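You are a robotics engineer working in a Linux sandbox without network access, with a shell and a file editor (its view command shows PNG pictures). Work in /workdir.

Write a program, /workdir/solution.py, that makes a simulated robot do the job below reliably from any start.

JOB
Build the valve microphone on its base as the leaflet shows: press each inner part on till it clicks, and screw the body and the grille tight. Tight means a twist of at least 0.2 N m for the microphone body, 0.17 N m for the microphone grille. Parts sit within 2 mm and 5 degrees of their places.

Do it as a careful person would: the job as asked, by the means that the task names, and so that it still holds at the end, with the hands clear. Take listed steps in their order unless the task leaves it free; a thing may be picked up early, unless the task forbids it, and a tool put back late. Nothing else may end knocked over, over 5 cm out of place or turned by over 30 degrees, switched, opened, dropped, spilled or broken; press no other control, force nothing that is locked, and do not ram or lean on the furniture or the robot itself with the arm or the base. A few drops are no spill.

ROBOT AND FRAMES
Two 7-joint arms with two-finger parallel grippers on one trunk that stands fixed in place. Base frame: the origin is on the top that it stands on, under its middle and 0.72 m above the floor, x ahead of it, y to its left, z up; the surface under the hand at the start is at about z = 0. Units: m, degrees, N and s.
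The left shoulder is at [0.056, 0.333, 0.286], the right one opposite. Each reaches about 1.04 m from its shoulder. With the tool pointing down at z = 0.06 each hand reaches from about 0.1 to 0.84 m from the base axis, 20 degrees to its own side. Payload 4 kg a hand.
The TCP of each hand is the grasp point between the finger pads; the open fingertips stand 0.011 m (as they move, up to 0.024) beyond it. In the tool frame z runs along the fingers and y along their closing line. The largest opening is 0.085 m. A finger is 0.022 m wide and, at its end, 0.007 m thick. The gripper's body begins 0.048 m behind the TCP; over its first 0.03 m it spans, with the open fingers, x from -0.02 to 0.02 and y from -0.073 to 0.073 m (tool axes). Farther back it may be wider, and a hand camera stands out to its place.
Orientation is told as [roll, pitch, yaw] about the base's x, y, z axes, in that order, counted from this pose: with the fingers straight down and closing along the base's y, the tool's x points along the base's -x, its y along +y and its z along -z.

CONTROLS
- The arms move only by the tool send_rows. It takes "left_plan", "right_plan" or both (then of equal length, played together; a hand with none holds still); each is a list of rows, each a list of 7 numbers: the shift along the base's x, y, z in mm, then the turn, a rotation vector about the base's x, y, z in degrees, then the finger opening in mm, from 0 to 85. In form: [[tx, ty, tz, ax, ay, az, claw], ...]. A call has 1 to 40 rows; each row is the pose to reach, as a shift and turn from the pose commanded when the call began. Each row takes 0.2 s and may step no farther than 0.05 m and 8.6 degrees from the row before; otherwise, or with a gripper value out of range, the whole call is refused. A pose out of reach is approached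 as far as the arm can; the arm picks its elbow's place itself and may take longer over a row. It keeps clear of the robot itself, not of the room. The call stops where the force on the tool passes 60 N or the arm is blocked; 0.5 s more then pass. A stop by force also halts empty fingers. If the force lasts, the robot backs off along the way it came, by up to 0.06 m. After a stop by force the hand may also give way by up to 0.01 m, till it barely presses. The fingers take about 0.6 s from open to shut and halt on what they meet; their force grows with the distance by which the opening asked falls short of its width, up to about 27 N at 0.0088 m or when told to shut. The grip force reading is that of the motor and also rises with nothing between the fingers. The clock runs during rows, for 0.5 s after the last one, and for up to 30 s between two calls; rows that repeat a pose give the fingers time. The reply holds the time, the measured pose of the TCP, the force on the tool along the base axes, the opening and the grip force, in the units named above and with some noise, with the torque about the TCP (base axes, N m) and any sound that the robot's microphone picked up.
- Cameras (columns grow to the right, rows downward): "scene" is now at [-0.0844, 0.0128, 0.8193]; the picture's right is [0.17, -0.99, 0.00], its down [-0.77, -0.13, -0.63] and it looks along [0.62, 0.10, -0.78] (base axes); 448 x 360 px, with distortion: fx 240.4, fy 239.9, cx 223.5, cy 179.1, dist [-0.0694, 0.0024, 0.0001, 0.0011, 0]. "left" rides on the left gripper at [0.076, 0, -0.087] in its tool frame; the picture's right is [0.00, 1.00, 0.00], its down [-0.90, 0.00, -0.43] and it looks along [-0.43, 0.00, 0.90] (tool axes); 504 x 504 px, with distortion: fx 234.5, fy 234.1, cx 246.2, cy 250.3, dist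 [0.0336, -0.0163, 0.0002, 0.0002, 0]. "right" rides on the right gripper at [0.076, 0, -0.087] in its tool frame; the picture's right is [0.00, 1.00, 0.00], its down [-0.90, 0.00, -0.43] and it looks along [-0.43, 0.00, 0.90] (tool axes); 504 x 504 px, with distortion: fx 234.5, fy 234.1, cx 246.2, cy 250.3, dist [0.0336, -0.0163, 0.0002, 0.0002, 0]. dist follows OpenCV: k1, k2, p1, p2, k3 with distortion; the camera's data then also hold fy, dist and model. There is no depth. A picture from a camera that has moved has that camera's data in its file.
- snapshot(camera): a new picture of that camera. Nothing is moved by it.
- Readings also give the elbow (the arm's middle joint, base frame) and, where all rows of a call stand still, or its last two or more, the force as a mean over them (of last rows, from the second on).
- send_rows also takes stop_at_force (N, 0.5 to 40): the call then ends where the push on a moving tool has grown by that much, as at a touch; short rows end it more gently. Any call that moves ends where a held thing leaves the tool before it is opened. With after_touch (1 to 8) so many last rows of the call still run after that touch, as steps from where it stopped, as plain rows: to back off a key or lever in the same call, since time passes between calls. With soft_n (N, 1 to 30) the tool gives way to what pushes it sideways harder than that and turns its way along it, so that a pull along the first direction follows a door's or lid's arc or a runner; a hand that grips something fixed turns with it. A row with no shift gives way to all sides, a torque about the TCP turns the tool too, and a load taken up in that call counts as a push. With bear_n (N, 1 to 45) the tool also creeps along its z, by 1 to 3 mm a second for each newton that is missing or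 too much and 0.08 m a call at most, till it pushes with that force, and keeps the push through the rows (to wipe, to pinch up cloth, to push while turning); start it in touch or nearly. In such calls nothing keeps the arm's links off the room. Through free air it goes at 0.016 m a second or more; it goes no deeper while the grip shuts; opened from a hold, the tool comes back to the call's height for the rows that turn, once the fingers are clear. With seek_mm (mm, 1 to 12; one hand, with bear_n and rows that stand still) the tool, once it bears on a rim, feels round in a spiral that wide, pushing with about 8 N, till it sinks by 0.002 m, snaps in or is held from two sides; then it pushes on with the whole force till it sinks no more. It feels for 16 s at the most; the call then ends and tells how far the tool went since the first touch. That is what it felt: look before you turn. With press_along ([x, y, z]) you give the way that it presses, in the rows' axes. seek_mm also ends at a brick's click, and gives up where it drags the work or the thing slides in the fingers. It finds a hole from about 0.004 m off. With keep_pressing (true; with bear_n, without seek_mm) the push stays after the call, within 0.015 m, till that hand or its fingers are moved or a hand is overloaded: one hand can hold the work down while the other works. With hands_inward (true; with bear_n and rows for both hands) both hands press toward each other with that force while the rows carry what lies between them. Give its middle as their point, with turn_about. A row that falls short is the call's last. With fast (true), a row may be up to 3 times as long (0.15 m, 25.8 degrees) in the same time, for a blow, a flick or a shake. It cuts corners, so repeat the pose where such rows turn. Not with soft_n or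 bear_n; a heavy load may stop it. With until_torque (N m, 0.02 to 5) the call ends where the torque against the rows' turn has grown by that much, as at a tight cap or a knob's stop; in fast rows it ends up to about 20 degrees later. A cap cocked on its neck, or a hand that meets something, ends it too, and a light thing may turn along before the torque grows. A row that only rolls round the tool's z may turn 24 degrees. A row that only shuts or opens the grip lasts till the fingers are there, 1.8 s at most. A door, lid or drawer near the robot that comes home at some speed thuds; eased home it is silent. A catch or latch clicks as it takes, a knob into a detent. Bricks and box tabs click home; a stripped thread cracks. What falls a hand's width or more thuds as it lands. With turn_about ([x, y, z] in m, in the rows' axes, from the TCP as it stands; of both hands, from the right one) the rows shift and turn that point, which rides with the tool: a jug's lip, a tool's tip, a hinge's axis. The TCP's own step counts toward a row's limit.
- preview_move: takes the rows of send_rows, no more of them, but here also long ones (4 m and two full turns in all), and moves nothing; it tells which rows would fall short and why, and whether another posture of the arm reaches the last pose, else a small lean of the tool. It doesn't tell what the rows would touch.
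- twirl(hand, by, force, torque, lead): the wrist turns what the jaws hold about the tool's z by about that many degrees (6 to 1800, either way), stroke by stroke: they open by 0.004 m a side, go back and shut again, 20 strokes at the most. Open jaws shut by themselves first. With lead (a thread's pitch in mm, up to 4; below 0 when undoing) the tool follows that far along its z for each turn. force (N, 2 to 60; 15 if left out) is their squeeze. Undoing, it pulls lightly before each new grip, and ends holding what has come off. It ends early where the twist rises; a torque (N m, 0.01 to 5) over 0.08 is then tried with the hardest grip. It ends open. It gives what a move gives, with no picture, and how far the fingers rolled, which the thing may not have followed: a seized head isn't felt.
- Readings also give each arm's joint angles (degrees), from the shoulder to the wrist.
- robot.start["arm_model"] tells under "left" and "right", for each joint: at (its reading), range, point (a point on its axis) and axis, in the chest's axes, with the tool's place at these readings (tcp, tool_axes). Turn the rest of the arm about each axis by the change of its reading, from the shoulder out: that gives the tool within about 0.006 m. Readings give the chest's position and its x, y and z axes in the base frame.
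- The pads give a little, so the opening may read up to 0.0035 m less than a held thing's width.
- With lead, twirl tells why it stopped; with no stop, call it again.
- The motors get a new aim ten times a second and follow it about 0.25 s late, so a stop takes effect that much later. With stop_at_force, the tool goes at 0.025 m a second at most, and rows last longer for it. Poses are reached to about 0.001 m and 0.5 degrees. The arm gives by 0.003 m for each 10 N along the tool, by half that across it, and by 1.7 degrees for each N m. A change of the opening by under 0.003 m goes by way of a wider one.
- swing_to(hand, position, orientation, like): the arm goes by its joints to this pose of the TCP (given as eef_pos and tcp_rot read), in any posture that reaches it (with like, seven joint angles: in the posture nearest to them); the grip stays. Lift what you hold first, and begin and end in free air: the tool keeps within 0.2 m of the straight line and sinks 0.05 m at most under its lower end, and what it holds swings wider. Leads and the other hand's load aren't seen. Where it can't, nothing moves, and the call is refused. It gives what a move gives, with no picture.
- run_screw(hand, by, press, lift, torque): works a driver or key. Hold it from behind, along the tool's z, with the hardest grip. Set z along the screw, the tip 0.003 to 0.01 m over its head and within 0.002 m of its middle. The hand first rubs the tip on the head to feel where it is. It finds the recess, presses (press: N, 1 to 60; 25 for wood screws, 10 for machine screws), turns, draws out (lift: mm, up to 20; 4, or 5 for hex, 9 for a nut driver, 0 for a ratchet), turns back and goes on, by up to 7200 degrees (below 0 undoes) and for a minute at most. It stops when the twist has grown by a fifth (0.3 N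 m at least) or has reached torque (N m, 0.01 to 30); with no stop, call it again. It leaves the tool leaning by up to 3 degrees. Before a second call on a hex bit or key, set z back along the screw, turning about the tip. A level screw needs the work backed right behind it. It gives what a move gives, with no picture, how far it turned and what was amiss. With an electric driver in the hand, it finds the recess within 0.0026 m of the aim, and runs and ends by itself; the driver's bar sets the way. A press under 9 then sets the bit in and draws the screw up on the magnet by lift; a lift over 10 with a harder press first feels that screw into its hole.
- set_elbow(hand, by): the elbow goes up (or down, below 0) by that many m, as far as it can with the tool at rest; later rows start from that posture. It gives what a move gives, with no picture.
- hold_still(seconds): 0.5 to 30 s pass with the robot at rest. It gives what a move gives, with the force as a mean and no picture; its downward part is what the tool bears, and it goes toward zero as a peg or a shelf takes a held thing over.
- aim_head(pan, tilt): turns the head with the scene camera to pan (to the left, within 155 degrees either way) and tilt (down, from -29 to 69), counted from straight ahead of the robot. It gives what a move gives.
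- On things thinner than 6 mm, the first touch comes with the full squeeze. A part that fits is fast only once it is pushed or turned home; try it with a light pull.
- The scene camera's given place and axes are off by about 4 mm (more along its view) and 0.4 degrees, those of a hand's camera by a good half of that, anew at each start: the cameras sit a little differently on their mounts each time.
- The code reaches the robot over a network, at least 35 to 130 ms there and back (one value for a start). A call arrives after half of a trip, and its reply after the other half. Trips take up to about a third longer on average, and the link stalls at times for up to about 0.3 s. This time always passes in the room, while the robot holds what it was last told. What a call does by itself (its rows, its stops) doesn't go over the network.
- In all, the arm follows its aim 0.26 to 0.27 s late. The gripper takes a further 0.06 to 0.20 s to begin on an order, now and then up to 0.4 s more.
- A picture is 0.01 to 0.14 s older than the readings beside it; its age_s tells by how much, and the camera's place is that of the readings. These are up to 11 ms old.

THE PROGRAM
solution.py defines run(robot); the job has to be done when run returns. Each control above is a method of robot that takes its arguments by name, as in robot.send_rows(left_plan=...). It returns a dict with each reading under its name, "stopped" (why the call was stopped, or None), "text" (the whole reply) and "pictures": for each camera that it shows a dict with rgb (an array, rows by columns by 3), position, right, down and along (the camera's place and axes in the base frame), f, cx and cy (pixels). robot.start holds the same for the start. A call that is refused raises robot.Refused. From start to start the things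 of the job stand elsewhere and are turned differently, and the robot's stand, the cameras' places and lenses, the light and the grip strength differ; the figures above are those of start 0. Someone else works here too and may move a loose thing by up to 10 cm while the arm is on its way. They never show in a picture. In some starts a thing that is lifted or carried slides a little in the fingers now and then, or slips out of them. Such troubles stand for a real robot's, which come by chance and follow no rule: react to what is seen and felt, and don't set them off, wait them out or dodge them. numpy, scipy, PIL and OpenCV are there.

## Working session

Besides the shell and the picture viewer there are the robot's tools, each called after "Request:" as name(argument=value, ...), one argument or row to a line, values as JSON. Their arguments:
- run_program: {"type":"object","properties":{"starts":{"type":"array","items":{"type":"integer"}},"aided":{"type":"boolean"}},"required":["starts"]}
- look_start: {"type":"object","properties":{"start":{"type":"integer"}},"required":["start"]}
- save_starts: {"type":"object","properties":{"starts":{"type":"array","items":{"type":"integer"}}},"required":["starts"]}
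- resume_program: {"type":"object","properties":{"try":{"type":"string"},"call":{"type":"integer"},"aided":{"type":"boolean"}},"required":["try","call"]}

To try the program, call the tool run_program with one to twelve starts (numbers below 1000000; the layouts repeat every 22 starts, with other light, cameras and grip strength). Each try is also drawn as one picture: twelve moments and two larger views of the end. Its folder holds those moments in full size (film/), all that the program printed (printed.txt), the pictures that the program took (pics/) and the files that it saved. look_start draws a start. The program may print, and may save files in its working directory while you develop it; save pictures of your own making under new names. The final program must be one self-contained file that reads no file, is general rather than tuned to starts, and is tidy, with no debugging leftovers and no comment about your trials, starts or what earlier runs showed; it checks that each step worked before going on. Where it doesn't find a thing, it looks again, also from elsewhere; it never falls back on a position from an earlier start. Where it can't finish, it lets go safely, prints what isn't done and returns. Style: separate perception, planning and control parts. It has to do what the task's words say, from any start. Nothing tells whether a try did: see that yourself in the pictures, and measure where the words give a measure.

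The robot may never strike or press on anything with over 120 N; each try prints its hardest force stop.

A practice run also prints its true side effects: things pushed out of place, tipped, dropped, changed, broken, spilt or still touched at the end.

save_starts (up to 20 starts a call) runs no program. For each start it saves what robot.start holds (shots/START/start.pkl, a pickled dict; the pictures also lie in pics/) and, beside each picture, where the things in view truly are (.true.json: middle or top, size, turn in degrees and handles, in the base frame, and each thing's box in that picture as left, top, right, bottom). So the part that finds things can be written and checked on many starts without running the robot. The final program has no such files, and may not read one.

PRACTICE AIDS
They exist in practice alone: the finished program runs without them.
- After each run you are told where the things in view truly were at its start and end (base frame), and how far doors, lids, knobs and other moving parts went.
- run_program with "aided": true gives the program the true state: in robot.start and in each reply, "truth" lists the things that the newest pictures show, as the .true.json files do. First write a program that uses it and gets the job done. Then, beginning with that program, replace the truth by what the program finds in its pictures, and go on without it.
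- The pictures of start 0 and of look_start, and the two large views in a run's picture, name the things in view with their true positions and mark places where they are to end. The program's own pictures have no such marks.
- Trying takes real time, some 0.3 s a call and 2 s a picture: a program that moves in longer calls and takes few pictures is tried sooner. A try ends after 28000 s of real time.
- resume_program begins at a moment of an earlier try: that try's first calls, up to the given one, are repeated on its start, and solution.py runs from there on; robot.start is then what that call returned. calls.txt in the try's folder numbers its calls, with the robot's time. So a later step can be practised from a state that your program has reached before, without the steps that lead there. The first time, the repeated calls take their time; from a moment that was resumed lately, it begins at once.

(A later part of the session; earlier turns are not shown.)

```bash
cd /workdir && cat src/50_job.py
```

```text
# =====================================================================================
# Control: the job
# =====================================================================================

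HEAD_POSES = ((0, 59), (30, 52), (-30, 52), (0, 40), (70, 62), (-70, 62))       # pan, tilt
ATTEMPTS = 6
SEARCH_VIEWS = 40


class Job:
    def __init__(self, robot):
        self.rig, self.world = Rig(robot), World()
        self.arms = {side: Arm(self.rig, side) for side in SIDES}
        self.sight = Sight(self.world)
        self.planner = Planner(self.world, lambda: {side: arm.posture for side, arm in self.arms.items()},
                               self.sight.seen_free)
        self.tried_grasps = []      # (side, the tool's axes) that have been tried on the present part

    # ---- getting about

    def go(self, arm, posture):
        """Parks the other arm and brings this one to a posture."""
        self.park(self.arms[OTHER[arm.side]])
        self.travel(arm, posture)

    def park(self, arm):
        if effort(arm.posture, PARK) > 0.3:
            self.travel(arm, PARK)

    def travel(self, arm, posture):
        goal = forward(arm.side, posture)[2]
        for _ in range(3):
            path = self.planner.path(arm.side, arm.posture, posture, arm.balls(), arm.part)
            if path is None:
                raise NoWay(f"the {arm.side} arm has no free way")
            arm.travel(path)
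            if length(arm.pose.p - goal.p) < 0.008 and length(rotation_vector(arm.pose.R @ goal.R.T)) < 3:
                return
        raise NoWay(f"the {arm.side} arm falls short of its goal")

    def clear_view(self):
        """Lifts both hands above the leaflet's height and swings them out to the sides."""
        for arm in self.arms.values():
            arm.move_to(arm.pose.shifted(max(0.40 - arm.pose.p[2], 0.0) * UP))
        for arm in self.arms.values():
            halfway = np.r_[(arm.posture[0] + PARK[0]) / 2, PARK[1:]]
            if not (arm.swing(PARK) or arm.swing(halfway) and arm.swing(PARK)):
                raise NoWay(f"the {arm.side} arm can't swing aside")

    # ---- looking

    def view(self, arm):
        """A new view from a hand."""
        if arm.part is not None:
            self.world.places[arm.part] = arm.load_pose
        return self.sight.hand_view(self.rig.picture(arm.side), arm.side, arm.pose.p, arm.opening)

    def view_of(self, point, size, **wishes):
        """Takes a hand to where its camera sees a point; gives its view, or None if no hand gets there."""
        for side, posture in itertools.islice(self.planner.views(point, size, **wishes), 0, 25, 6):
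            arm = self.arms[side]
            if arm.part is None:
                arm.claw = WIDE_OPEN
            self.park(self.arms[OTHER[side]])
            try:
                self.travel(arm, posture)
                return self.view(arm)
            except NoWay:
                self.park(arm)
        return None

    def view_of_base(self, size=BASE.size, distance=0.28, **wishes):
        return self.view_of(self.world.places[BASE].p + BASE_PLATE * UP, size, targets=(BASE,),
                            distance=distance, **wishes)

    def survey(self):
        """Finds the table, the leaflet and the base from the head, and calibrates the hands' cameras."""
        self.clear_view()
        views = []
        for pan, tilt in HEAD_POSES:
            self.rig.call("aim_head", pan=pan, tilt=tilt)
            views.append(self.sight.head_view(self.rig.picture("scene")))
            if self.sight.read_room(views):
                break
        else:
            raise Mishap("the table with the leaflet and the base is not to be seen")
        for side in sorted(SIDES, key=lambda side: -length(SHOULDER[side] - self.world.places[BASE].p)):
            if not any(self.calibrate(side, slant) for slant in (18, 30, 8)):
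                raise Mishap(f"the {side} camera could not be calibrated on the base")

    def calibrate(self, side, slant):
        views, places = [], []
        for roll in (-85, 0, 85):
            view = self.view_of_base(sides=(side,), slant=slant, roll=roll)
            if view is None or not self.sight.find_base(view):
                return False
            views.append(view)
            places.append(self.world.places[BASE])
        if not self.sight.calibrate(views, places):
            return False
        for view in views:
            self.sight.search(view)
        return True

    def find(self, wanted, slant=25):
        """Looks over the table till these parts are found; False if no place is left to look at."""
        for _ in range(SEARCH_VIEWS):
            if not any(part in self.world.missing for part in wanted):
                break
            hint = max(self.sight.hints, key=lambda hint: hint.match.score, default=None)
            if hint is not None:
                point = hint.match.middle
                view = self.view_of(point, hint.match.part.size, targets=tuple(self.sight.doubtful),
                                    seen_from=[hint.view.sight(point)], slant=35, distance=0.28)
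            else:
                point = self.sight.least_searched()
                if point is None:
                    break
                view = self.view_of(point, 0.03, slant=slant, distance=0.42)
            if view is not None:
                self.sight.search(view, hint)
            self.sight.refute(hint)
        return not any(part in self.world.missing for part in wanted)

    def insist_on(self, part):
        """Finds a part, going over the table a second time from other directions if need be."""
        if not self.find([part]):
            self.sight.search_anew()
            if not self.find([part], slant=50):
                raise Hopeless(f"the {part.name} is not to be found")

    def examine(self, part):
        """Looks at a part from two sides, or three if it leans; False if it is not where it was."""
        views = []
        for slant in (42, 42, 20):
            middle = part.middle(self.world.places[part])
            view = self.view_of(middle, part.size, targets=(part,), slant=slant,
                                seen_from=[view.sight(middle) for view in views])
            if view is None:
                raise Mishap(f"no hand can look at the {part.name}")
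            views.append(view)
            if not self.sight.check(view) or len(views) > 1 and not self.sight.locate(part, views):
                return False
            if len(views) > 1 and self.world.places[part].tilt < 4:
                break
        return True

    def measure(self, part, arm):
        """Brings a part's place up to date from where the hand is; False if anything has gone."""
        view = self.view(arm)
        return self.sight.check(view) and self.sight.follow(part, view)

    def measure_base(self, view):
        """Brings the base's place up to date; False if that took more than this view."""
        if view is not None and self.sight.follow(BASE, view):
            return True
        self.insist_on(BASE)
        return False

    def badge_seen_from(self, outward):
        view = self.view_of_base(0.035, 0.23, slant=60, outward=outward)
        return badge_bearing(view, self.world.places[BASE]) if self.measure_base(view) else None

    def find_front(self, part):
        """If the part has to face the base's front, looks round the base for its badge, and then straight at it."""
        if part.round or self.world.front is not None:
            return
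        for outward in (180, 270, 90, 0, 225, 135, 315, 45):
            rough = self.badge_seen_from(outward)
            if rough is not None:
                fine = self.badge_seen_from(rough)
                self.world.front = rough if fine is None else fine
                return

    # ---- taking and setting down

    def take(self, part, grasp):
        """Grips a part and lifts it. False if a last look shows it elsewhere than planned."""
        arm, planned = self.arms[grasp.side], grasp.origin
        arm.claw = grasp.opening
        self.go(arm, inverse(arm.side, (planned @ grasp.hold).backed(APPROACH))[0])
        if not self.measure(part, arm) or length(self.world.places[part].p - planned.p) > 0.004:
            return False
        pose = self.world.places[part]
        tool = pose @ grasp.hold
        clearing = grasp.clearing(part)
        arm.move_to(tool.backed(clearing + 0.008), 0.025)
        if not self.measure(part, arm) or length(self.world.places[part].p - pose.p) > 0.003:
            arm.move_to(tool.backed(APPROACH))
            return False
        if any(arm.feel_to(tool.backed(back), 0.004) for back in (clearing / 2, 0.0)):
            advance = finger_reach(grasp.width) - finger_reach(grasp.opening)       # of the fingertips as they shut
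            arm.move_to(arm.pose.backed(advance))
            if length(arm.pose.p - tool.p) > grasp.spare_depth(part):
                arm.move_to(tool.backed(APPROACH))
                raise Mishap(f"the fingers met something on their way to the {part.name}")
        if not arm.grip(part, grasp):
            arm.release(grasp.opening)
            arm.move_to(tool.backed(APPROACH))
            raise Mishap(f"the fingers did not close on the {part.name}")
        miss = arm.pose.to_local(tool.p) * [1.0, 0.0, 1.0]
        grasp.hold = grasp.hold.shifted(-grasp.hold.R @ miss)
        arm.move_to(arm.pose.shifted(LIFT * UP), 0.012)
        return True

    def set_down(self, arm, stand):
        """Sets the held part on the table and draws the hand back. If it is tilted, it may topple."""
        part, grasp = arm.part, arm.grasp
        tool = stand @ grasp.hold
        self.go(arm, inverse(arm.side, tool.shifted(LIFT * UP))[0])
        arm.move_to(tool.shifted(0.014 * UP))
        if not arm.feel_to(tool.shifted(-0.008 * UP), 0.0015, 2.0):
            arm.move_to(tool.shifted(LIFT * UP))
            raise Mishap(f"the {part.name} did not touch the table")
        arm.release(grasp.opening)
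        self.world.places[part] = stand
        arm.move_to(arm.pose.backed(APPROACH), 0.02)
        if stand.tilt > 4:
            self.sight.lose(part, stand.p)

    def make_room(self, part):
        """Moves the nearest of the loose parts that may keep the hands from this one."""
        places = self.world.places
        gaps = {other: other.gap(places[other], part.middle(places[part])) for other in self.world.loose
                if other in places and other is not part}
        neighbour = min(gaps, key=gaps.get, default=None)
        if neighbour is None or gaps[neighbour] > 0.08:
            raise Mishap(f"no hand can take the {part.name}")
        if self.examine(neighbour):
            grasp = self.planner.grasp_to_move(neighbour)
            if grasp is None:
                raise Mishap(f"no hand can take the {part.name} or move the {neighbour.name} away from it")
            if self.take(neighbour, grasp):
                self.set_down(self.arms[grasp.side], grasp.spot)

    def fetch(self, part):
        """Gives the arm that holds the part ready for mounting."""
        self.find_front(part)
        for _ in range(8):
            self.find(self.world.missing)
            self.insist_on(part)
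            if not self.examine(part):
                continue
            grasp = self.planner.grasp(part, self.tried_grasps)
            if grasp is None:
                self.make_room(part)
                continue
            self.tried_grasps.append((grasp.side, (grasp.origin @ grasp.hold).R))
            taken = self.take(part, grasp)
            if taken and grasp.spot is None:
                return self.arms[grasp.side]
            self.tried_grasps.pop()
            if taken:
                self.set_down(self.arms[grasp.side], grasp.spot)
        raise Mishap(f"the {part.name} could not be taken ready for mounting")

    def fetch_from_seat(self, part):
        """Gives the arm that has lifted a part out of its seat; None if it has not fallen in there."""
        middle = part.middle(standing(self.world.places[BASE].p + part.seat * UP))
        view = self.view_of(middle, part.size, targets=(BASE,))
        if view is None or not self.sight.find_in_seat(part, view):
            return None
        grasp = self.planner.grasp_in_seat(part)
        if not self.take(part, grasp):
            return None
        self.lift_off(self.arms[grasp.side])
        return self.arms[grasp.side]

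    # ---- mounting

    def over_stack(self, arm, part, hold, height):
        """Brings a hold over the base, the part's bottom at this height; gives the tool's pose for height 0."""
        seat, _ = self.planner.seat(arm.side, part, hold)
        if seat is None:
            raise Mishap(f"the {arm.side} hand can't reach the base")
        tool = Pose(self.world.places[BASE].p, seat.R) @ hold
        self.go(arm, inverse(arm.side, tool.shifted(height * UP))[0])
        return tool

    def hover(self, arm):
        """Holds the part over the stack; gives the tool's pose for the part's bottom at height 0."""
        height = self.planner.hover_height(arm.part)
        for _ in range(4):
            self.find_front(arm.part)
            if arm.grasp.slanted:       # a slanted hand does not see the base from over the stack
                if not self.measure_base(self.view_of_base(sides=(arm.side,), slant=18)):
                    continue
                return self.over_stack(arm, arm.part, arm.grasp.hold, height)
            before = self.world.places[BASE].p
            tool = self.over_stack(arm, arm.part, arm.grasp.hold, height)
            if self.measure_base(self.view(arm)) and length(self.world.places[BASE].p - before) < 0.008:
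                return tool.shifted(self.world.places[BASE].p - before)
        raise Mishap("the base is not where it was seen")

    def lower(self, arm, tool):
        """Lowers the held part along the base's axis till it touches."""
        part = arm.part
        bottom = arm.grasp.hold.inverse().p
        start, near = self.planner.hover_height(part), part.entry + 0.011
        heights = np.linspace(start, near, 2 + int((start - near) / 0.035))[1:]
        for height in (*heights, part.entry + 0.007, part.entry + 0.003, part.seat - 0.006):
            step = 0.005 if height >= near else 0.002
            if arm.feel_to(tool.shifted(height * UP), step, point=bottom):
                return

    def lift_off(self, arm):
        """Lifts the held part straight up till it is over the stack."""
        rise = self.planner.hover_height(arm.part) - arm.load_pose.p[2]
        arm.move_to(arm.pose.shifted(max(rise, 0.0) * UP), 0.01)

    def press(self, arm, tool):
        """Presses the held part on; True once it has clicked."""
        since = len(self.rig.sounds)
        for spiral in (4, 7):
            self.lower(arm, tool)
            if not self.rig.heard("snap", since):
                arm.stay(6, bear_n=18, seek_mm=spiral, press_along=[0.0, 0.0, -1.0])
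            if self.rig.heard("snap", since):
                return True
            bottom = arm.load_pose.p - self.world.places[BASE].p
            in_askew = bottom[2] < (arm.part.entry + arm.part.seat) / 2
            self.lift_off(arm)
            tool = tool.shifted(bottom * [1.0, 1.0, 0.0]) if in_askew else self.hover(arm)
        return False

    def set_on_thread(self, arm, tool):
        """Leaves the held part on its thread. If it has slid in the fingers, they follow it down."""
        part = arm.part
        self.lower(arm, tool)
        if arm.load_pose.p[2] > part.entry + part.leeway + 0.008:
            self.lift_off(arm)
            raise Mishap(f"the {part.name} did not get down to its thread")
        arm.stay(3, bear_n=6)
        slid = arm.load_pose.p[2] - part.entry
        arm.part = None
        del self.world.places[part]
        if slid > 0.008:
            arm.set_opening(part.grip_width + 0.012)
            arm.feel_to(arm.pose.shifted(-slid * UP))

    def screw(self, arm, tool):
        """Screws the held part on; True once it has taken its twist."""
        part = arm.part
        self.set_on_thread(arm, tool)
        for by in (180, 720, 720, 720, 720):
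            reply = self.rig.call("twirl", hand=arm.side, by=by, force=20, torque=part.torque,
                                  lead=THREAD_PITCH * 1000)
            arm.claw = arm.opening
            if "rose to the torque" in reply["text"]:
                return True
            base = self.world.places[BASE]
            match = refine(BASE, base, [self.view(arm)], 0.002)
            if match.score > 0.55:
                self.world.places[BASE] = base = match.pose
            centred = Pose(base.p + arm.pose.p[2] * UP, frame_along(-UP, arm.pose.R[:, 1]))
            if length(centred.p - arm.pose.p) > 0.0008:
                arm.move_to(arm.steered(centred, np.zeros(3)))
        return False

    def feel_top(self, arm, part):
        """The height of the stack's top, felt with the fingertips."""
        opening = 0.034 if part is BODY else 0.0
        over = Pose(self.world.places[BASE].p + (part.top + finger_reach(opening)) * UP,
                    frame_along(-UP, arm.pose.R[:, 1]))
        arm.set_opening(opening)
        arm.move_to(over.shifted(0.015 * UP))
        arm.feel_to(over.shifted(-0.005 * UP))
        height = arm.pose.p[2] - finger_reach(opening)
        arm.move_to(over.shifted(0.03 * UP))
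        return height

    def mount(self, arm):
        """Presses or screws the held part on, lets go and checks that it sits at its height."""
        part, tool = arm.part, self.hover(arm)
        done = self.screw(arm, tool) if part.torque else self.press(arm, tool)
        if not done and not part.torque:
            raise Mishap(f"the {part.name} did not click")
        arm.release(arm.grasp.width + 0.016)
        self.world.places.pop(part, None)
        self.world.mounted.append(part)
        arm.move_to(arm.pose.shifted((part.top + 0.045 - arm.pose.p[2]) * UP), 0.02)
        if arm.grasp.slanted:
            self.over_stack(arm, part, top_hold(part), part.top)
        excess = self.feel_top(arm, part) - part.top
        if not done or abs(excess) > 0.002:
            self.world.mounted.remove(part)
            raise Hopeless(f"the {part.name} is not home: its top is {excess * 1000:.1f} mm off")

    def put_away(self, arm):
        """Sets the part that an arm holds on a bare spot of the table, or else back where it was."""
        spots = self.planner.free_spots(arm.part, (arm.side,))
        stands = itertools.islice(self.planner.standing_places(arm.part, arm.grasp, spots), 0, 12, 3)
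        for stand in (*stands, arm.grasp.origin):
            try:
                return self.set_down(arm, stand)
            except NoWay:
                continue
        raise Hopeless(f"there is no place to set the {arm.part.name} down")

    def install(self, part):
        self.tried_grasps, slipped = [], False
        for _ in range(ATTEMPTS):
            try:
                for arm in self.arms.values():
                    if arm.part is not None:
                        self.put_away(arm)
                arm = self.fetch_from_seat(part) if slipped and part.round and part in self.world.missing else None
                return self.mount(arm or self.fetch(part))
            except Mishap as mishap:
                print(f"Trying again: {mishap}.")
                slipped = isinstance(mishap, Dropped)
                if slipped:
                    self.sight.lose(mishap.part, mishap.place)
        raise Hopeless(f"the {part.name} could not be mounted")

    def finish(self):
        """Sets down whatever is still held and takes the hands away."""
        for arm in self.arms.values():
            try:
                if arm.part is not None:
                    self.put_away(arm)
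                self.park(arm)
            except (Mishap, Hopeless) as trouble:
                print(f"While clearing up: {trouble}.")


def run(robot):
    cv2.setNumThreads(1)
    job = Job(robot)
    try:
        job.survey()
        for part in job.world.loose:
            job.install(part)
    except Exception as trouble:        # whatever it is, the hands still have to let go safely
        print(f"Giving up: {trouble}.")
    job.finish()
    left = ", ".join(part.name for part in job.world.loose)
    print(f"Not mounted: {left}." if left else "The microphone is built.")
```

```bash
cd /workdir && cat src/10_models.py src/20_looks.py
```

```text
# =====================================================================================
# Models: the parts, as the leaflet shows them
# =====================================================================================


@dataclass(frozen=True)
class Section:
    """A stretch of a part's axis by which it can be held."""
    width: float
    low: float
    high: float
    floor: float = -1.0     # the pads have to stay above this, where the part is wider below
    yaws: tuple = tuple(range(0, 360, 15))


@dataclass(frozen=True, eq=False)
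class Part:
    """A part. Its frame has its origin in the middle of its bottom and z along its axis."""
    name: str
    radius: float
    height: float
    entry: float = 0.0      # its bottom's height where it meets the rim of its seat
    seat: float = 0.0       # its bottom's height when it is home
    grip_tip: float = 0.0   # the fingertips' height above its bottom while it is mounted
    sections: tuple = ()    # the first one is held while it is mounted
    torque: float = 0.0     # the twist to screw it on with; none if it is pressed on
    round: bool = True      # if not, it has two faces, along its y, and one is to face the base's front
    steady: bool = True     # whether it can be relied on to stand when it is set down

    @property
    def top(self):
        return self.seat + self.height

    @property
    def size(self):
        """The radius of the ball that holds it."""
        return float(np.hypot(self.radius, self.height / 2))

    @property
    def tall(self):
        return self.height > 2.5 * self.radius

    @property
    def grip_width(self):
        return self.sections[0].width

    @property
    def leeway(self):
        """How far it can slide down in the fingers before they lose it."""
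        return self.sections[0].high - self.grip_tip

    def middle(self, pose):
        return pose.p + pose.axis * self.height / 2

    def hull(self, pose):
        """Points all over the cylinder that holds it."""
        heights = np.linspace(0.0, self.height, 2 + int(self.height / 0.025))
        ring = self.radius * heading(np.arange(0.0, 360.0, 45.0))
        return pose.to_world((ring + heights[:, None, None] * UP).reshape(-1, 3))

    def gap(self, pose, points):
        """How far points are from that cylinder; below zero inside it."""
        x, y, z = pose.to_local(points).T
        return cylinder_gap(np.hypot(x, y) - self.radius, np.maximum(-z, z - self.height))


BASE = Part("microphone base", 0.075, 0.035)
BASE_PLATE = 0.015
BADGE_RADIUS, BADGE_HEIGHT = 0.027, 0.021       # the badge on its collar marks the base's front
TRANSFORMER = Part("output transformer", 0.015, 0.033, 0.035, 0.025, 0.0135,
                   (Section(0.030, 0.0, 0.026),))
CIRCUIT = Part("round circuit board", 0.0205, 0.020, 0.058, 0.051, 0.0125,
               (Section(0.023, 0.010, 0.020, 0.0115), Section(0.041, 0.008, 0.010)))
VALVE = Part("microphone valve", 0.0105, 0.053, 0.071, 0.065, 0.028, (Section(0.021, 0.009, 0.047),))
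DAMPER = Part("valve damper", 0.0145, 0.015, 0.118, 0.106, 0.004, (Section(0.029, 0.0, 0.015),))
BODY = Part("microphone body", 0.026, 0.113, 0.035, 0.025, 0.068, (Section(0.052, 0.0, 0.103),), 0.30)
MOUNT = Part("capsule mount", 0.0205, 0.021, 0.138, 0.132, 0.0135,
             (Section(0.019, 0.012, 0.021, 0.013), Section(0.041, 0.007, 0.011)))
CAPSULE = Part("microphone capsule", 0.017, 0.048, 0.153, 0.145, 0.022,
               (Section(0.012, 0.018, 0.044, 0.015, (0, 180)), Section(0.034, 0.029, 0.033, 0.015, (90, 270))),
               round=False, steady=False)
GRILLE = Part("microphone grille", 0.026, 0.074, 0.138, 0.129, 0.039, (Section(0.052, 0.0, 0.060),), 0.26)
ORDER = (TRANSFORMER, CIRCUIT, VALVE, DAMPER, BODY, MOUNT, CAPSULE, GRILLE)

THREAD_PITCH = 0.0015
BOARD_TOP = 0.009

# The leaflet's frame: origin in the middle of the card's lower edge, x the way it faces.
LEAFLET_WIDTH, LEAFLET_HEIGHT, LEAFLET_LEAN, LEAFLET_DEPTH = 0.42, 0.264, 0.15, 0.193


@dataclass
class World:
    """What is known of the table."""
    table: np.ndarray = None                        # the corners of its mat, anticlockwise
    leaflet: Pose = None
    places: dict = field(default_factory=dict)      # the base and the loose parts -> Pose
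    front: float = None                             # the bearing of the base's badge
    mounted: list = field(default_factory=list)

    @property
    def loose(self):
        return [part for part in ORDER if part not in self.mounted]

    @property
    def missing(self):
        return [part for part in [BASE] + self.loose if part not in self.places]

    @property
    def stack_top(self):
        return max(part.top for part in [BASE] + self.mounted)


# =====================================================================================
# Perception: what things look like
# =====================================================================================

# A colour is the mean of log(R, G, B), log(R/G) and log(B/G), each less that of the table's mat.
# A material is a mixture of blobs: (weight, the three means, the three spreads), all in hundredths.
PALETTE = {
    "mat": [(85, -4, 0, 0, 20, 1.3, 1.3), (12, -55, 1, 0, 25, 2, 2), (3, -110, 1, 1, 30, 2.5, 2.5)],
    "wood": [(82, 10, 24, -28, 20, 2.5, 4), (18, -45, 27, -29, 36, 3, 5)],
    "paper": [(70, 22, 10, 1, 19, 2, 2), (30, -35, 9, -1, 32, 3, 3)],
    "dark": [(54, -158, 11, 6, 64, 18, 20), (46, -98, 7, 7, 23, 3, 3)],
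    "slate": [(92, -75, 8, 8, 27, 2, 3), (8, -114, 6, 7, 41, 4, 4)],
    "blue": [(36, -68, -6, 29, 56, 6, 7), (27, -105, -19, 45, 51, 7, 8), (19, -83, 1, 9, 43, 7, 8),
             (17, -47, -29, 54, 17, 6, 4)],
    "white": [(40, 22, 7, 1, 27, 4, 4), (39, -52, 6, -5, 44, 6, 12), (21, -92, -8, -7, 37, 13, 28)],
    "green": [(52, -56, -11, -25, 38, 21, 17), (27, -71, -48, -40, 26, 12, 7), (11, -11, -1, -5, 25, 7, 6),
              (10, -157, -37, -44, 40, 23, 13)],
    "anode": [(65, -83, 6, -4, 36, 5, 4), (25, -90, 8, 7, 30, 4, 5), (10, -76, 14, -10, 49, 9, 13)],
    "steel": [(56, -18, 9, 7, 37, 3, 3), (38, -64, 7, 0, 43, 6, 7), (7, 56, 3, 11, 15, 3, 3)],
    "nickel": [(100, -18, 7, -1, 36, 3, 3)],
    "red": [(42, -42, 105, -10, 21, 6, 3), (29, -47, 76, -4, 33, 22, 4), (29, -131, 104, -16, 38, 21, 8)],
    "beige": [(52, -52, 11, -12, 30, 5, 5), (28, 14, 12, -7, 27, 2, 3), (20, -106, 19, -25, 41, 4, 6)],
    "brass": [(53, -66, 24, -67, 33, 6, 19), (30, -102, 34, -89, 31, 6, 15), (18, -47, 15, -29, 40, 5, 10)],
    "orange": [(41, -45, 60, -79, 32, 4, 13), (29, -24, 53, -52, 24, 4, 11), (16, -115, 76, -111, 30, 10, 24),
               (14, -36, 42, -32, 47, 8, 10)],
    "mesh": [(81, -61, 3, -1, 30, 4, 3), (19, -56, 20, -16, 30, 6, 10)],
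}
MATERIALS = list(PALETTE)
UNKNOWN = -1
COMMONNESS = np.array([{"mat": 0.7, "wood": 0.12, "paper": 0.05, "dark": 0.05}.get(name, 0.01)
                       for name in MATERIALS], np.float32)


def likelihoods(colours):
    """How likely these colours (3, rows, columns) are for each material."""
    result = np.zeros((len(MATERIALS),) + colours.shape[1:], np.float32)
    for plane, blobs in zip(result, PALETTE.values()):
        for blob in np.array(blobs, np.float32) / 100:
            square = np.sum(((colours - blob[1:4, None, None]) / blob[4:, None, None]) ** 2, axis=0)
            plane += blob[0] / blob[4:].prod() * np.exp(-0.5 * np.minimum(square, 80))
    return result + 0.05


class Lathe:
    """A turned solid. Its outline runs outward, up and inward through (radius mm, height mm, material)."""

    def __init__(self, *outline, at=Pose(np.zeros(3), np.eye(3)), clear=False):
        self.at, self.clear = at, clear
        self.corners = np.array([corner[:2] for corner in outline], float) / 1000
        self.materials = np.array([MATERIALS.index(corner[2]) if corner[2:] else UNKNOWN for corner in outline[1:]])
        self.spans = np.diff(self.corners, axis=0)
        self.normals = unit(self.spans[:, ::-1] * [1, -1])

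    def lowest(self, poses):
        """The height of its lowest point when its part has these poses."""
        frames = poses @ self.at
        rise = frames.axis[..., 2:]
        heights = rise * self.corners[:, 1] - np.sqrt(np.maximum(1 - rise ** 2, 0.0)) * self.corners[:, 0]
        return frames.p[..., 2] + heights.min(axis=-1)

    def cast(self, eye, rays):
        """How far each ray goes till it meets the solid, and the material that it meets."""
        o, d = self.at.to_local(eye), (rays @ self.at.R)[:, None]
        (r0, z0), (dr, dz) = self.corners[:-1].T, self.spans.T
        rise, slope = r0 * dz + (o[2] - z0) * dr, d[..., 2] * dr
        a = dz ** 2 * np.sum(d[..., :2] ** 2, axis=-1) - slope ** 2
        b = dz ** 2 * (d[..., :2] @ o[:2]) - rise * slope
        root = np.sqrt(np.maximum(b ** 2 - a * (dz ** 2 * (o[:2] @ o[:2]) - rise ** 2), 0.0))
        t = np.stack([-b - root, -b + root]) / np.where(a == 0, 1e-30, a)
        r, z = np.hypot(o[0] + t * d[..., 0], o[1] + t * d[..., 1]) - r0, o[2] + t * d[..., 2] - z0
        share = np.clip((r * dr + z * dz) / (dr ** 2 + dz ** 2), 0.0, 1.0)
        t = np.where(np.hypot(r - share * dr, z - share * dz) < 1e-5, t, np.inf).min(axis=0)
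        return t.min(axis=1), self.materials[t.argmin(axis=1)]

    def edges(self, eye, spacing):
        """Points and directions along its rims and outlines as seen from the eye, hidden ones too."""
        o = self.at.to_local(eye)
        away, azimuth = np.hypot(o[0], o[1]) + 1e-9, bearing(o)
        # A face is turned to the eye where its normal's radial part * cos(angle from the eye) > limit.
        limit = (np.sum(self.normals * self.corners[:-1], axis=1) - self.normals[:, 1] * o[2]) / away
        points, directions = [], []
        for i, (r, z) in enumerate(self.corners[:-1]):
            if r > 0:
                angles = np.linspace(0.0, 360.0, int(2 * np.pi * r / spacing) + 4, endpoint=False)
                below, above = (self.normals[j, 0] * np.cos(np.radians(angles)) > limit[j] for j in (i - 1, i))
                marked = (UNKNOWN != self.materials[i - 1] != self.materials[i] != UNKNOWN
                          or self.normals[i - 1] @ self.normals[i] < 0.6)
                angles = azimuth + angles[(below != above) | (below & marked)]
                points.append(r * heading(angles) + z * UP)
                directions.append(heading(angles + 90))
            if abs(limit[i]) < self.normals[i, 0]:
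                count = int(length(self.spans[i]) / spacing) + 1
                line = self.corners[i] + (np.arange(count)[:, None] + 0.5) / count * self.spans[i]
                for sign in (1, -1):
                    out = heading(azimuth + sign * np.degrees(np.arccos(limit[i] / self.normals[i, 0])))
                    points.append(line[:, :1] * out + line[:, 1:] * UP)
                    directions.append(np.tile(unit(self.spans[i] @ [out, UP]), (count, 1)))
        return self.at.to_world(np.concatenate(points)), np.concatenate(directions) @ self.at.R.T


CAPSULE_DISC = Lathe((0, -6), (13, -6), (16.9, -6, "brass"), (16.9, 6, "brass"), (13, 6, "brass"), (0, 6),
                     at=Pose(0.031 * UP, turn([1.0, 0.0, 0.0], 90.0)))
SHAPES = {
    BASE: [Lathe((0, 0), (74.9, 0), (74.9, 11.2, "dark"), (45, 11.2, "slate"), (0, 11.2))],
    TRANSFORMER: [Lathe((0, 0), (14.8, 0, "blue"), (14.8, 14, "blue"), (14.8, 19, "white"), (14.8, 25.5, "blue"),
                        (4.8, 25.5, "blue"), (4.8, 31.8, "white"), (0, 31.8, "white"))],
    CIRCUIT: [Lathe((0, 8.3), (5, 8.3), (5, 0, "dark"), (8.5, 0, "dark"), (8.5, 8.3, "dark"), (20.5, 8.3, "green"),
                    (20.5, 9.8, "green"), (11.4, 9.8, "green"), (11.4, 19.7, "white"), (7.2, 19.7, "white"),
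                    (7.2, 9.8, "white"), (0, 9.8, "green"))],
    VALVE: [Lathe((0, 0), (6, 0), (6, 17, "anode"), (9.2, 17, "anode"), (9.2, 17.6), (6.7, 17.6, "beige"),
                  (6.7, 39, "anode"), (9.2, 39, "anode"), (9.2, 43.8, "anode"), (9.7, 43.8), (9.7, 49.5),
                  (8.7, 51.5, "steel"), (0, 51.8, "steel"))],
    DAMPER: [Lathe((3.8, 12), (10.6, 12, "red"), (10.6, 0, "red"), (14.5, 0, "red"), (14.5, 13.6, "red"),
                   (3.8, 13.6, "red"), (3.8, 12, "red"))],
    BODY: [Lathe((22, 0), (26, 0, "beige"), (26, 103, "beige"), (22, 103, "beige"), (22, 113, "brass"),
                 (18, 113, "beige"), (18, 103, "beige"), (22, 103, "beige"), (22, 0, "beige"))],
    MOUNT: [Lathe((0, 0), (17.5, 0, "orange"), (17.5, 6, "orange"), (20.4, 6, "orange"), (20.4, 9.8, "orange"),
                  (9.5, 9.8, "orange"), (9.5, 21, "orange"), (5, 21, "orange"), (5, 11, "orange"),
                  (0, 11, "orange"))],
    CAPSULE: [Lathe((0, 0), (4, 0, "steel"), (4, 9, "steel"), (6.6, 9, "white"), (6.6, 14.5, "white"),
                    (0, 14.5, "white")), CAPSULE_DISC],
    GRILLE: [Lathe((0, 0), (25.9, 0, "mesh"), (25.9, 17, "mesh"), (25.9, 65, "mesh"), (23.9, 70.5, "mesh"),
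                   (14, 73, "steel"), (0, 74, "steel"))],
}
LYING_SHAPES = {        # glass and bright metal look different from the side
    **SHAPES,
    VALVE: [Lathe((0, 0), (6, 0, "nickel"), (6, 17, "nickel"), (9.2, 17, "mesh"), (9.2, 17.6), (6.7, 17.6, "mesh"),
                  (6.7, 39, "slate"), (9.2, 39, "mesh"), (9.2, 39.6), (0, 39.6, "mesh")),
            Lathe((0, 43.8), (9.9, 43.8), (9.9, 49.5, "steel"), (7, 53, "nickel"), (0, 53.5, "nickel")),
            Lathe((0, 7.5), (10.3, 7.5), (10.3, 49), (0, 49), clear=True)],
    CAPSULE: [Lathe((0, 0), (4, 0), (4, 9), (6.6, 9, "white"), (6.6, 14.5, "white"), (0, 14.5, "white")),
              CAPSULE_DISC],
    GRILLE: [Lathe((0, 0), (25.9, 0), (25.9, 17, "nickel"), (25.9, 65, "steel"), (23.9, 70.5, "steel"), (14, 73),
                   (0, 74))],
}


@dataclass(frozen=True)
class Telltale:
    """What gives a part away in a picture."""
    materials: tuple
    least_blob: float       # a fainter blob of these materials is not worth a closer look
    usual_score: float      # what its shape scores where it is in plain view
    lying_share: float = 1.0        # how much of that it scores while it lies


TELLTALES = {       # those that are the least likely to be mistaken come first
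    BASE: Telltale(("slate",), 0.16, 1.0),
    BODY: Telltale(("beige",), 0.36, 1.05),
    GRILLE: Telltale(("mesh", "steel"), 0.28, 0.95),
    DAMPER: Telltale(("red",), 0.42, 1.3),
    MOUNT: Telltale(("orange",), 0.38, 1.1),
    TRANSFORMER: Telltale(("blue",), 0.38, 1.0),
    CIRCUIT: Telltale(("green",), 0.29, 0.95),
    CAPSULE: Telltale(("brass",), 0.25, 0.95),
    VALVE: Telltale(("anode", "steel"), 0.27, 0.8, 0.8),
}


def lowest(part, poses):
    return np.min([lathe.lowest(poses) for lathe in LYING_SHAPES[part]], axis=0)


def cast(shape, eye, rays):
    depths, materials = zip(*(lathe.cast(eye, rays) for lathe in shape if not lathe.clear))
    return np.min(depths, axis=0), np.choose(np.argmin(depths, axis=0), materials)
```

```bash
cd /workdir && cat src/22_views.py
```

```text
# =====================================================================================
# Perception: pictures
# =====================================================================================

CUBE = np.array(list(itertools.product((-1.0, 0.0, 1.0), repeat=3)))


def sample(image, pixels):
    """The image's values at pixels (..., 2); nothing outside of it."""
    flat = np.ascontiguousarray(pixels, np.float32).reshape(-1, pixels.shape[-2], 2)
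    return cv2.remap(image, flat, None, cv2.INTER_LINEAR).reshape(pixels.shape[:-1] + image.shape[2:])


@dataclass
class Camera:
    """A pinhole camera; its frame's axes are the picture's right, down and along."""
    pose: Pose
    focal: np.ndarray
    centre: np.ndarray
    size: tuple

    def project(self, points):
        local = self.pose.to_local(points)
        return local[..., :2] / np.maximum(local[..., 2:], 1e-4) * self.focal + self.centre

    def on_table(self, pixels, height=0.0):
        """Where the rays through these pixels come down to a height."""
        rays = np.c_[(pixels - self.centre) / self.focal, np.ones(len(pixels))] @ self.pose.R.T
        return self.pose.p + rays * (height - self.pose.p[2]) / np.minimum(rays[:, 2:], -1e-3)

    def silhouette(self, solids):
        """The pixels covered by convex solids, each given by its corners."""
        mask = np.zeros(self.size[::-1], np.uint8)
        for corners in solids:
            ahead = corners[self.pose.to_local(corners)[:, 2] > 0.005]
            if len(ahead):
                outline = cv2.convexHull(np.float32(self.project(ahead)))
                cv2.fillConvexPoly(mask, np.round(outline * 4).astype(np.int32), 1, shift=2)
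        return mask > 0


def mat_colour(colours):
    """The colour of the table's grey-green mat among these colours (n, 3); None if it is scarce."""
    light, red, blue = colours.T
    likely = colours[(light > 4.1) & (np.abs(red + 0.015) < 0.095) & (np.abs(blue + 0.145) < 0.105)]
    if len(likely) < 200:
        return None
    counts, reds, blues = np.histogram2d(likely[:, 1], likely[:, 2], 20)
    i, j = np.unravel_index(ndimage.gaussian_filter(counts, 1.0).argmax(), counts.shape)
    middle = np.array([0.0, reds[i:i + 2].mean(), blues[j:j + 2].mean()])
    return np.median(likely[length(likely[:, 1:] - middle[1:]) < 0.035], axis=0)


def edge_field(rgb):
    """For each pixel (cos 2a, sin 2a) of the edge's normal, scaled by its share of the strongest edge near."""
    opponents = np.float32([[1 / 3, 1, -0.35], [1 / 3, -1, -0.35], [1 / 3, 0, 0.7]])
    smooth = cv2.transform(cv2.GaussianBlur(rgb, (0, 0), 0.9), opponents.T)
    gx, gy = (cv2.Scharr(smooth, -1, *order, scale=1 / 32) for order in ((1, 0), (0, 1)))
    xx, yy, xy = (np.einsum("ijk,ijk->ij", a, b) for a, b in ((gx, gx), (gy, gy), (gx, gy)))
    strongest = cv2.GaussianBlur(cv2.dilate(xx + yy, np.ones((5, 5))), (0, 0), 1.0)
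    return np.dstack([xx - yy, 2 * xy]) / (strongest + (1.0 + 0.012 * smooth[..., 0]) ** 2)[..., None]


class View:
    """A picture made ready for matching: its edges and, for each material, the evidence from -1 to 1."""

    def __init__(self, picture, side, pose, covers, mat_colours):
        """side and pose are the camera's; covers are solids whose pixels tell nothing;
        mat_colours are the mat's colours in this camera's pictures so far, and get this one's added."""
        self.side = side
        self.camera = camera = Camera(pose, np.array([picture["f"], picture["fy"]]),
                                      np.array([picture["cx"], picture["cy"]]), picture["rgb"].shape[1::-1])
        lens = np.c_[np.diag(np.r_[camera.focal, 1.0])[:, :2], np.r_[camera.centre, 1.0]]
        maps = cv2.initUndistortRectifyMap(lens, np.array(picture["dist"], float), None, lens,
                                           camera.size, cv2.CV_32FC1)
        rgb = cv2.remap(np.float32(picture["rgb"]), *maps, cv2.INTER_CUBIC, borderMode=cv2.BORDER_REPLICATE)
        logs = np.log(np.maximum(cv2.GaussianBlur(rgb, (0, 0), 0.7), 0.0) + 8.0)
        colours = np.stack([logs.mean(axis=2), logs[..., 0] - logs[..., 1], logs[..., 2] - logs[..., 1]])

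        self.open = np.pad(~camera.silhouette(covers)[2:-2, 2:-2], 2)
        own = mat_colour(colours[:, self.open].T[::7])
        mat_colours += [] if own is None else [own]
        mat = np.median(mat_colours or [(4.9, 0.0, -0.14)], axis=0)
        if own is not None and length(own[1:] - mat[1:]) < 0.03:
            mat = own
        self.colours = colours - np.float32(mat)[:, None, None]
        chances = likelihoods(self.colours)
        overall = np.tensordot(COMMONNESS, chances, 1) + 0.2
        self.evidence = np.uint8(128.5 + 127 * self.open * (chances - overall) / (chances + overall))
        likeliest = np.argmax(COMMONNESS[:, None, None] * chances, axis=0)
        likeliest[(likeliest == MATERIALS.index("mat")) & (rgb[..., 0] > 248)] = MATERIALS.index("paper")
        self.labels = np.where(self.open & (overall > 0.5), likeliest, UNKNOWN).astype(np.int8)
        self.edges = edge_field(rgb) * self.open[..., None]

    def evidence_at(self, materials, pixels):
        """The evidence for one material at each pixel."""
        width, height = self.camera.size
        inside = np.clip(pixels, 0, (width - 1, height - 1))
        inside[..., 1] += materials * height
        return (sample(self.evidence.reshape(-1, width), inside) - np.float32(128)) / 127

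    def where(self, *materials):
        return np.isin(self.labels, [MATERIALS.index(name) for name in materials])

    def sight(self, point):
        """From a point to the camera."""
        return self.camera.pose.p - point

    def at(self, image, points):
        """An image of this view at the pixels that show these points, or else at its border."""
        pixels = np.clip(self.camera.project(points) + 0.5, 0, np.array(self.camera.size) - 1).astype(int)
        return image[pixels[..., 1], pixels[..., 0]]


# =====================================================================================
# Perception: matching shapes to pictures
# =====================================================================================


class Template:
    """Points on, around and along the edges of a part, as a view shows it in about this pose."""
    RAYS = 23

    def __init__(self, part, pose, view):
        eye, middle = pose.to_local(view.camera.pose.p), part.height / 2 * UP
        steps = np.linspace(-1.25, 1.25, self.RAYS) * part.size
        targets = middle + np.stack(grid(steps, steps), axis=-1) @ frame_along(middle - eye)[:, :2].T
        rays = unit(targets - eye)
        lying = 45 < pose.tilt < 135
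        shape = LYING_SHAPES[part] if lying else SHAPES[part]
        depth, materials = cast(shape, eye, rays)
        missed = np.isinf(depth)
        apart, nearest = ndimage.distance_transform_edt(missed.reshape(self.RAYS, -1), return_indices=True)
        materials = materials.reshape(self.RAYS, -1)[tuple(nearest)].ravel()
        inside, around = ~missed & (materials != UNKNOWN), missed & (apart.ravel() < 2.3)

        rims, ways = map(np.concatenate, zip(*(lathe.edges(eye, part.size / 8) for lathe in shape)))
        seen = cast(shape, eye, unit(rims - eye))[0] > length(rims - eye) - 0.001
        rims, ahead = rims[seen], rims[seen] + 1e-4 * ways[seen]
        du, dv = unit(view.camera.project(pose.to_world(ahead)) - view.camera.project(pose.to_world(rims))).T
        normals = np.c_[dv ** 2 - du ** 2, -2 * du * dv]
        weights = 1 / (np.mean(np.maximum(normals @ normals.T, 0) ** 2, axis=1) + 0.1)      # rare directions count more

        self.view, self.count = view, len(rims)
        self.usual_score = TELLTALES[part].usual_score * (TELLTALES[part].lying_share if lying else 1.0)
        self.points = np.float32(np.concatenate([rims, eye + depth[inside, None] * rays[inside], targets[around]]))
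        self.normals = np.float32(normals * weights[:, None] / weights.sum())
        self.materials = np.r_[materials[inside], materials[around]]
        self.weights = np.r_[np.full(inside.sum(), 0.45 / inside.sum()), np.full(around.sum(), -0.2 / around.sum())]

    def scores(self, poses):
        """How well the picture bears out each of these poses: about 1 for a match, under 0.4 for none."""
        camera = self.view.camera
        seen = camera.pose.inverse() @ poses
        local = np.float32(seen.R) @ self.points.T + np.float32(seen.p)[..., None]
        depth = np.maximum(local[:, 2], 1e-4)
        pixels = np.stack([local[:, i] / depth * np.float32(camera.focal[i]) + np.float32(camera.centre[i])
                           for i in (0, 1)], axis=-1)
        edges = sample(self.view.edges, pixels[:, :self.count]).reshape(len(pixels), -1) @ self.normals.ravel()
        return edges + self.view.evidence_at(self.materials, pixels[:, self.count:]) @ self.weights


def climb(score, spreads, rounds, samples):
    """The numbers near zero that score best, found by moving and shrinking a cloud of tries."""
    random, mean, shape = np.random.default_rng(0), np.zeros(len(spreads)), np.eye(len(spreads))
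    for _ in range(rounds):
        tries = mean + np.r_[0 * mean[None], random.normal(size=(samples, len(mean)))] @ shape.T
        best = tries[np.argsort(-score(tries * spreads))[:samples // 8]]
        scatter = (best - mean).T @ (best - mean) / len(best)
        shape = np.linalg.cholesky(0.85 * scatter + 0.15 * shape @ shape.T)
        mean = np.average(best, axis=0, weights=np.arange(len(best), 0, -1))
    return mean * spreads


def unsteadiness(part, R):
    """How unlikely the part is to rest turned this way, as a share of a match's score."""
    tilt = angle_between(R[..., 2], UP)
    if not part.round:      # on the edge of its disc, it comes to lie at a lesser tilt
        tilt = tilt * (1.4 - 0.4 * np.abs(R[..., 2, 1]))
    if part.tall:
        return np.interp(tilt, (0, 5, 25, 55, 75, 90, 105, 125, 160, 180),
                         (0.0, 0.08, 0.7, 0.7, 0.12, 0.0, 0.12, 0.7, 0.7, 0.2))
    return np.interp(tilt, (0, 5, 95, 120), (0.0, 0.04, 0.04, 0.07))


def doubt(part, poses, floor):
    """What is taken off a match's score because the part would be unsteady, sunk in the table or over the floor."""
    if part is BASE:
        return 0.0
    bottom = lowest(part, poses)
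    return unsteadiness(part, poses.R) + 40 * np.abs(bottom - np.clip(bottom, -0.001, floor + 0.001))


@dataclass
class Match:
    part: Part
    pose: Pose
    scores: np.ndarray      # one for each view
    score: float            # their mean, less the doubt

    @property
    def middle(self):
        return self.part.middle(self.pose)

    def overlaps(self, other):
        """Whether the two parts could not both be where they are seen."""
        return min(self.part.gap(self.pose, other.middle), other.part.gap(other.pose, self.middle)) < 0.003

    def stands_free(self, view):
        """Whether a view shows mostly the mat or a board around it."""
        hull = self.part.hull(self.pose)
        wide = view.camera.silhouette([hull + 0.5 * self.part.radius * unit(hull - self.middle)])
        around = wide & ~view.camera.silhouette([hull]) & view.open
        return view.where("mat", "wood")[around].sum() > 0.55 * around.sum()


def refine(part, pose, views, shift, lift=0.0, tilt=0.0, spin=0.0, floor=BASE_PLATE, rounds=8, samples=120):
    """The best match near a pose. The part may shift level, lift, tilt and spin by about so much.

    floor is the height of the highest thing that it may rest on.
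    """
    templates = [Template(part, pose, view) for view in views]
    middle = part.middle(pose)

    def moved(changes):
        R = pose.R @ Rotation.from_rotvec(changes[:, 3:], degrees=True).as_matrix()
        return Pose(middle + changes[:, :3] - R[..., 2] * part.height / 2, R)

    def score(changes):
        poses = moved(changes)
        return np.mean([template.scores(poses) for template in templates], axis=0) - doubt(part, poses, floor)

    spreads = np.array([shift, shift, lift, tilt, tilt, 0.0 if part.round else spin])
    free = np.eye(6)[spreads > 0]
    best = moved(climb(lambda x: score(x @ free), free @ spreads, rounds, samples)[None] @ free)
    scores = np.array([template.scores(best)[0] / template.usual_score for template in templates])
    return Match(part, best[0], scores, float(scores.mean() - doubt(part, best[0], floor)))


def resting(part, R, middle, view, floor=0.0):
    """The part turned by R, resting on a floor, with its middle on the view's line to this point."""
    height = floor - lowest(part, Pose(-R[:, 2] * part.height / 2, R))
    place = view.camera.on_table(view.camera.project(middle[None]), height)[0]
    return Pose(place - R[:, 2] * part.height / 2, R)


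def match_upright(part, middle, views, reach, floors=(0.0,)):
    """The best match with the part standing on one of the floors, its middle within reach of this one."""
    yaws = (0.0,) if part.round else (0.0, 45.0, 90.0, 135.0)
    matches = []
    for floor in floors:
        rough = [refine(part, resting(part, turn_z(yaw), middle, views[-1], floor), views, reach, spin=15, rounds=5)
                 for yaw in yaws]
        matches.append(refine(part, max(rough, key=lambda m: m.score).pose, views, 0.0015, spin=5))
    return max(matches, key=lambda m: m.score)


def match_any_way(part, middle, views, reach, floors):
    """The best match with the part turned any way, its middle within reach of this one."""
    rings = ((0, 1), (25, 5), (55, 8), (90, 12), (125, 8), (155, 5), (180, 1))
    turns = [turn_z(360.0 * k / count) @ turn_y(float(tilt)) @ turn_z(spin) for tilt, count in rings
             for k in range(count) for spin in ((0.0,) if part.round else (0.0, 45.0, 90.0, 135.0))]
    poses = [resting(part, R, middle, views[-1], floors[0] + 0.002) for R in turns if unsteadiness(part, R) < 0.3]
    matches = [refine(part, pose, views, reach, 0.003, floor=max(floors), rounds=4, samples=56) for pose in poses]
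    for keep, shift, angle in ((6, 0.003, 12), (3, 0.0015, 6), (1, 0.001, 3)):
        matches = [refine(part, match.pose, views, shift, shift, angle, 1.5 * angle, max(floors))
                   for match in sorted(matches, key=lambda m: -m.score)[:keep]]
    return matches[0]


def likely_places(part, view, table, hidden):
    """Points over the table where a view shows blobs of the part's size and colours, the best first."""
    cell = max(0.003, part.radius / 8)
    x, y = (np.arange(low, high, cell) for low, high in zip(table.min(axis=0), table.max(axis=0)))
    points = np.stack(grid(x, y, part.height / 2), axis=-1).reshape(len(x), len(y), 3)
    colour = np.max([view.evidence[MATERIALS.index(name)] for name in TELLTALES[part].materials], axis=0)
    thing = view.open & view.camera.silhouette([table_points(table)]) & ~view.where("mat", "wood", "slate")
    value = (0.6 * np.maximum(colour / 127 - 1, 0) + 0.5 * thing) * ~hidden
    plan = sample(np.float32(value), view.camera.project(points))
    size = np.sqrt(part.radius * part.size) / cell
    blobs = cv2.GaussianBlur(plan, (0, 0), 0.5 * size) - cv2.GaussianBlur(plan, (0, 0), 1.5 * size)
    peaks = (blobs > TELLTALES[part].least_blob) & (blobs == ndimage.maximum_filter(blobs, int(2 * size)))
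    found = points[peaks][np.argsort(-blobs[peaks])]
    return found[depth_within(table, found) > 0.0]


def depth_within(outline, points):
    """How far points lie inside a convex outline (n, 2) that runs anticlockwise."""
    inward = unit(np.roll(outline, -1, axis=0) - outline)[:, ::-1] * [-1, 1]
    return np.min(points[..., :2] @ inward.T - np.sum(outline * inward, axis=1), axis=-1)


def table_points(table, spacing=0.05):
    """Points all over the table's mat, its corners among them."""
    along, across = table[1] - table[0], table[3] - table[0]
    a, b = grid(*(np.linspace(0.0, 1.0, 2 + int(length(side) / spacing)) for side in (along, across)))
    return np.c_[table[0] + a[:, None] * along + b[:, None] * across, np.zeros(len(a))]


def find_table(views):
    """The outline of the table's mat in the head camera's views; None if they show none."""
    corners = []
    for view in views:
        mat = cv2.morphologyEx(np.uint8(view.where("mat")), cv2.MORPH_OPEN, np.ones((5, 5)))
        _, pieces, statistics, _ = cv2.connectedComponentsWithStats(mat)
        large = 1 + np.flatnonzero(statistics[1:, cv2.CC_STAT_AREA] > 1500)
        corners += [view.camera.on_table(np.argwhere(np.isin(pieces, large))[:, ::-1])[:, :2]]
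    corners = np.float32(np.concatenate(corners))
    if not len(corners):
        return None
    return np.float64(cv2.convexHull(cv2.boxPoints(cv2.minAreaRect(corners * 1000)))[:, 0]) / 1000


def leaflet_solids(pose):
    """The corners of the card, of the plate that it stands on and of its two props."""
    half, top = LEAFLET_WIDTH / 2, np.array([-LEAFLET_LEAN, 0.0, LEAFLET_HEIGHT])
    sides, rear = np.array([[0.0, -half, 0.0], [0.0, half, 0.0]]), np.array([-LEAFLET_DEPTH, 0.0, 0.0])
    props = [0.64 * side + [0 * top, 0.6 * top, 0.9 * rear] for side in sides]
    return [pose.to_world(solid) for solid in (np.r_[sides, sides + top], np.r_[sides, sides + rear], *props)]


def match_leaflet(views, table):
    """The leaflet's pose, and the share of it that looks right in these views."""
    values = []
    for view in views:
        over_table = view.camera.silhouette([table_points(table)])
        value = np.select([view.where("paper"), view.where("mat", "wood"), over_table], [1.0, -1.0, 0.4], -0.4)
        values.append(np.float32(value * view.open))

    def pose(place):
        return Pose(np.r_[place[:2], 0.0] + heading(place[2]) * LEAFLET_LEAN / 2, turn_z(place[2]))

    def covered(place):
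        solids = leaflet_solids(pose(place))
        return np.concatenate([value[view.camera.silhouette(solids)] for view, value in zip(views, values)])

    def improved(place, spreads, rounds):
        return place + climb(lambda changes: np.array([covered(place + change).sum() for change in changes]),
                             np.array(spreads), rounds, 40)

    middles = table_points(table, 0.04) + LEAFLET_HEIGHT / 3 * UP
    paper = sum(sample(cv2.blur(np.float32(view.where("paper")), (41, 41)), view.camera.project(middles))
                for view in views)
    places = [improved(np.r_[middles[paper.argmax(), :2], yaw], (0.04, 0.04, 12.0), 4) for yaw in range(0, 360, 30)]
    places = [improved(place, (0.015, 0.015, 5.0), 8) for place in sorted(places, key=lambda p: -covered(p).sum())[:4]]
    best = max(places, key=lambda place: covered(place).sum())
    return pose(best), float(np.sum(covered(best) > 0) / max(np.sum(covered(best) != 0), 1))


def match_base(view, table, leaflet):
    """The base anywhere in a view; None if it shows none."""
    places = likely_places(BASE, view, table, view.camera.silhouette(leaflet_solids(leaflet)))
    matches = [match_upright(BASE, place, [view], 0.015) for place in places[:5]]
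    return max((match for match in matches if match.score > 0.65), key=lambda match: match.score, default=None)


def badge_bearing(view, base):
    """The bearing from the base's axis at which a view shows its teal badge; None if it does not."""
    angles = bearing(view.sight(base.p)) + np.arange(-70.0, 71.0)
    heights = BADGE_HEIGHT + np.linspace(-0.003, 0.003, 7)
    pixels = view.camera.project(base.p + BADGE_RADIUS * heading(angles) + heights[:, None, None] * UP)
    red, blue = (sample(plane, pixels) for plane in view.colours[1:])
    teal = np.max(np.maximum(-red, 0.0) * (np.abs(blue - 0.07) < 0.12), axis=0)
    near = np.abs(angles - angles[teal.argmax()]) < 15
    return np.average(angles[near], weights=teal[near]) if teal.max() > 0.07 else None


def base_from_size(view, place):
    """Where a view shows the base near a place, with its distance taken from its size in the picture."""
    along = unit(view.sight(place.p))
    rough = [refine(BASE, place.shifted(nearer * along), [view], 0.001, 0.002, rounds=5)
             for nearer in np.linspace(-0.012, 0.012, 7)]
    return refine(BASE, max(rough, key=lambda match: match.score).pose, [view], 0.0006, 0.002).pose.p


def fit_mount(views, places):
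    """The correction of a camera's pose that brings the places where its views show the base together.

    Also gives the base's place, and how far off the worst view remains.
    """
    rows, values = [], []
    for view, place in zip(views, places):
        R, sight = view.camera.pose.R, view.sight(place)
        weights = frame_along(sight).T * [[1.0], [1.0], [0.3]]
        rows.append(weights @ np.c_[-R, np.cross(sight, np.eye(3)) @ R, np.eye(3)[:, :2]])
        values.append(weights @ place)
    priors = np.eye(8)[:6] * 0.00015 / np.array([0.002, 0.002, 0.0045, 0.0035, 0.0035, 0.0035])[:, None]
    A, b = np.concatenate(rows + [priors]), np.concatenate(values + [np.zeros(6)])
    x = np.linalg.lstsq(A, b, rcond=None)[0]
    return Pose(x[:3], Rotation.from_rotvec(x[3:6]).as_matrix()), np.r_[x[6:], 0.0], np.abs(A @ x - b).max()
```

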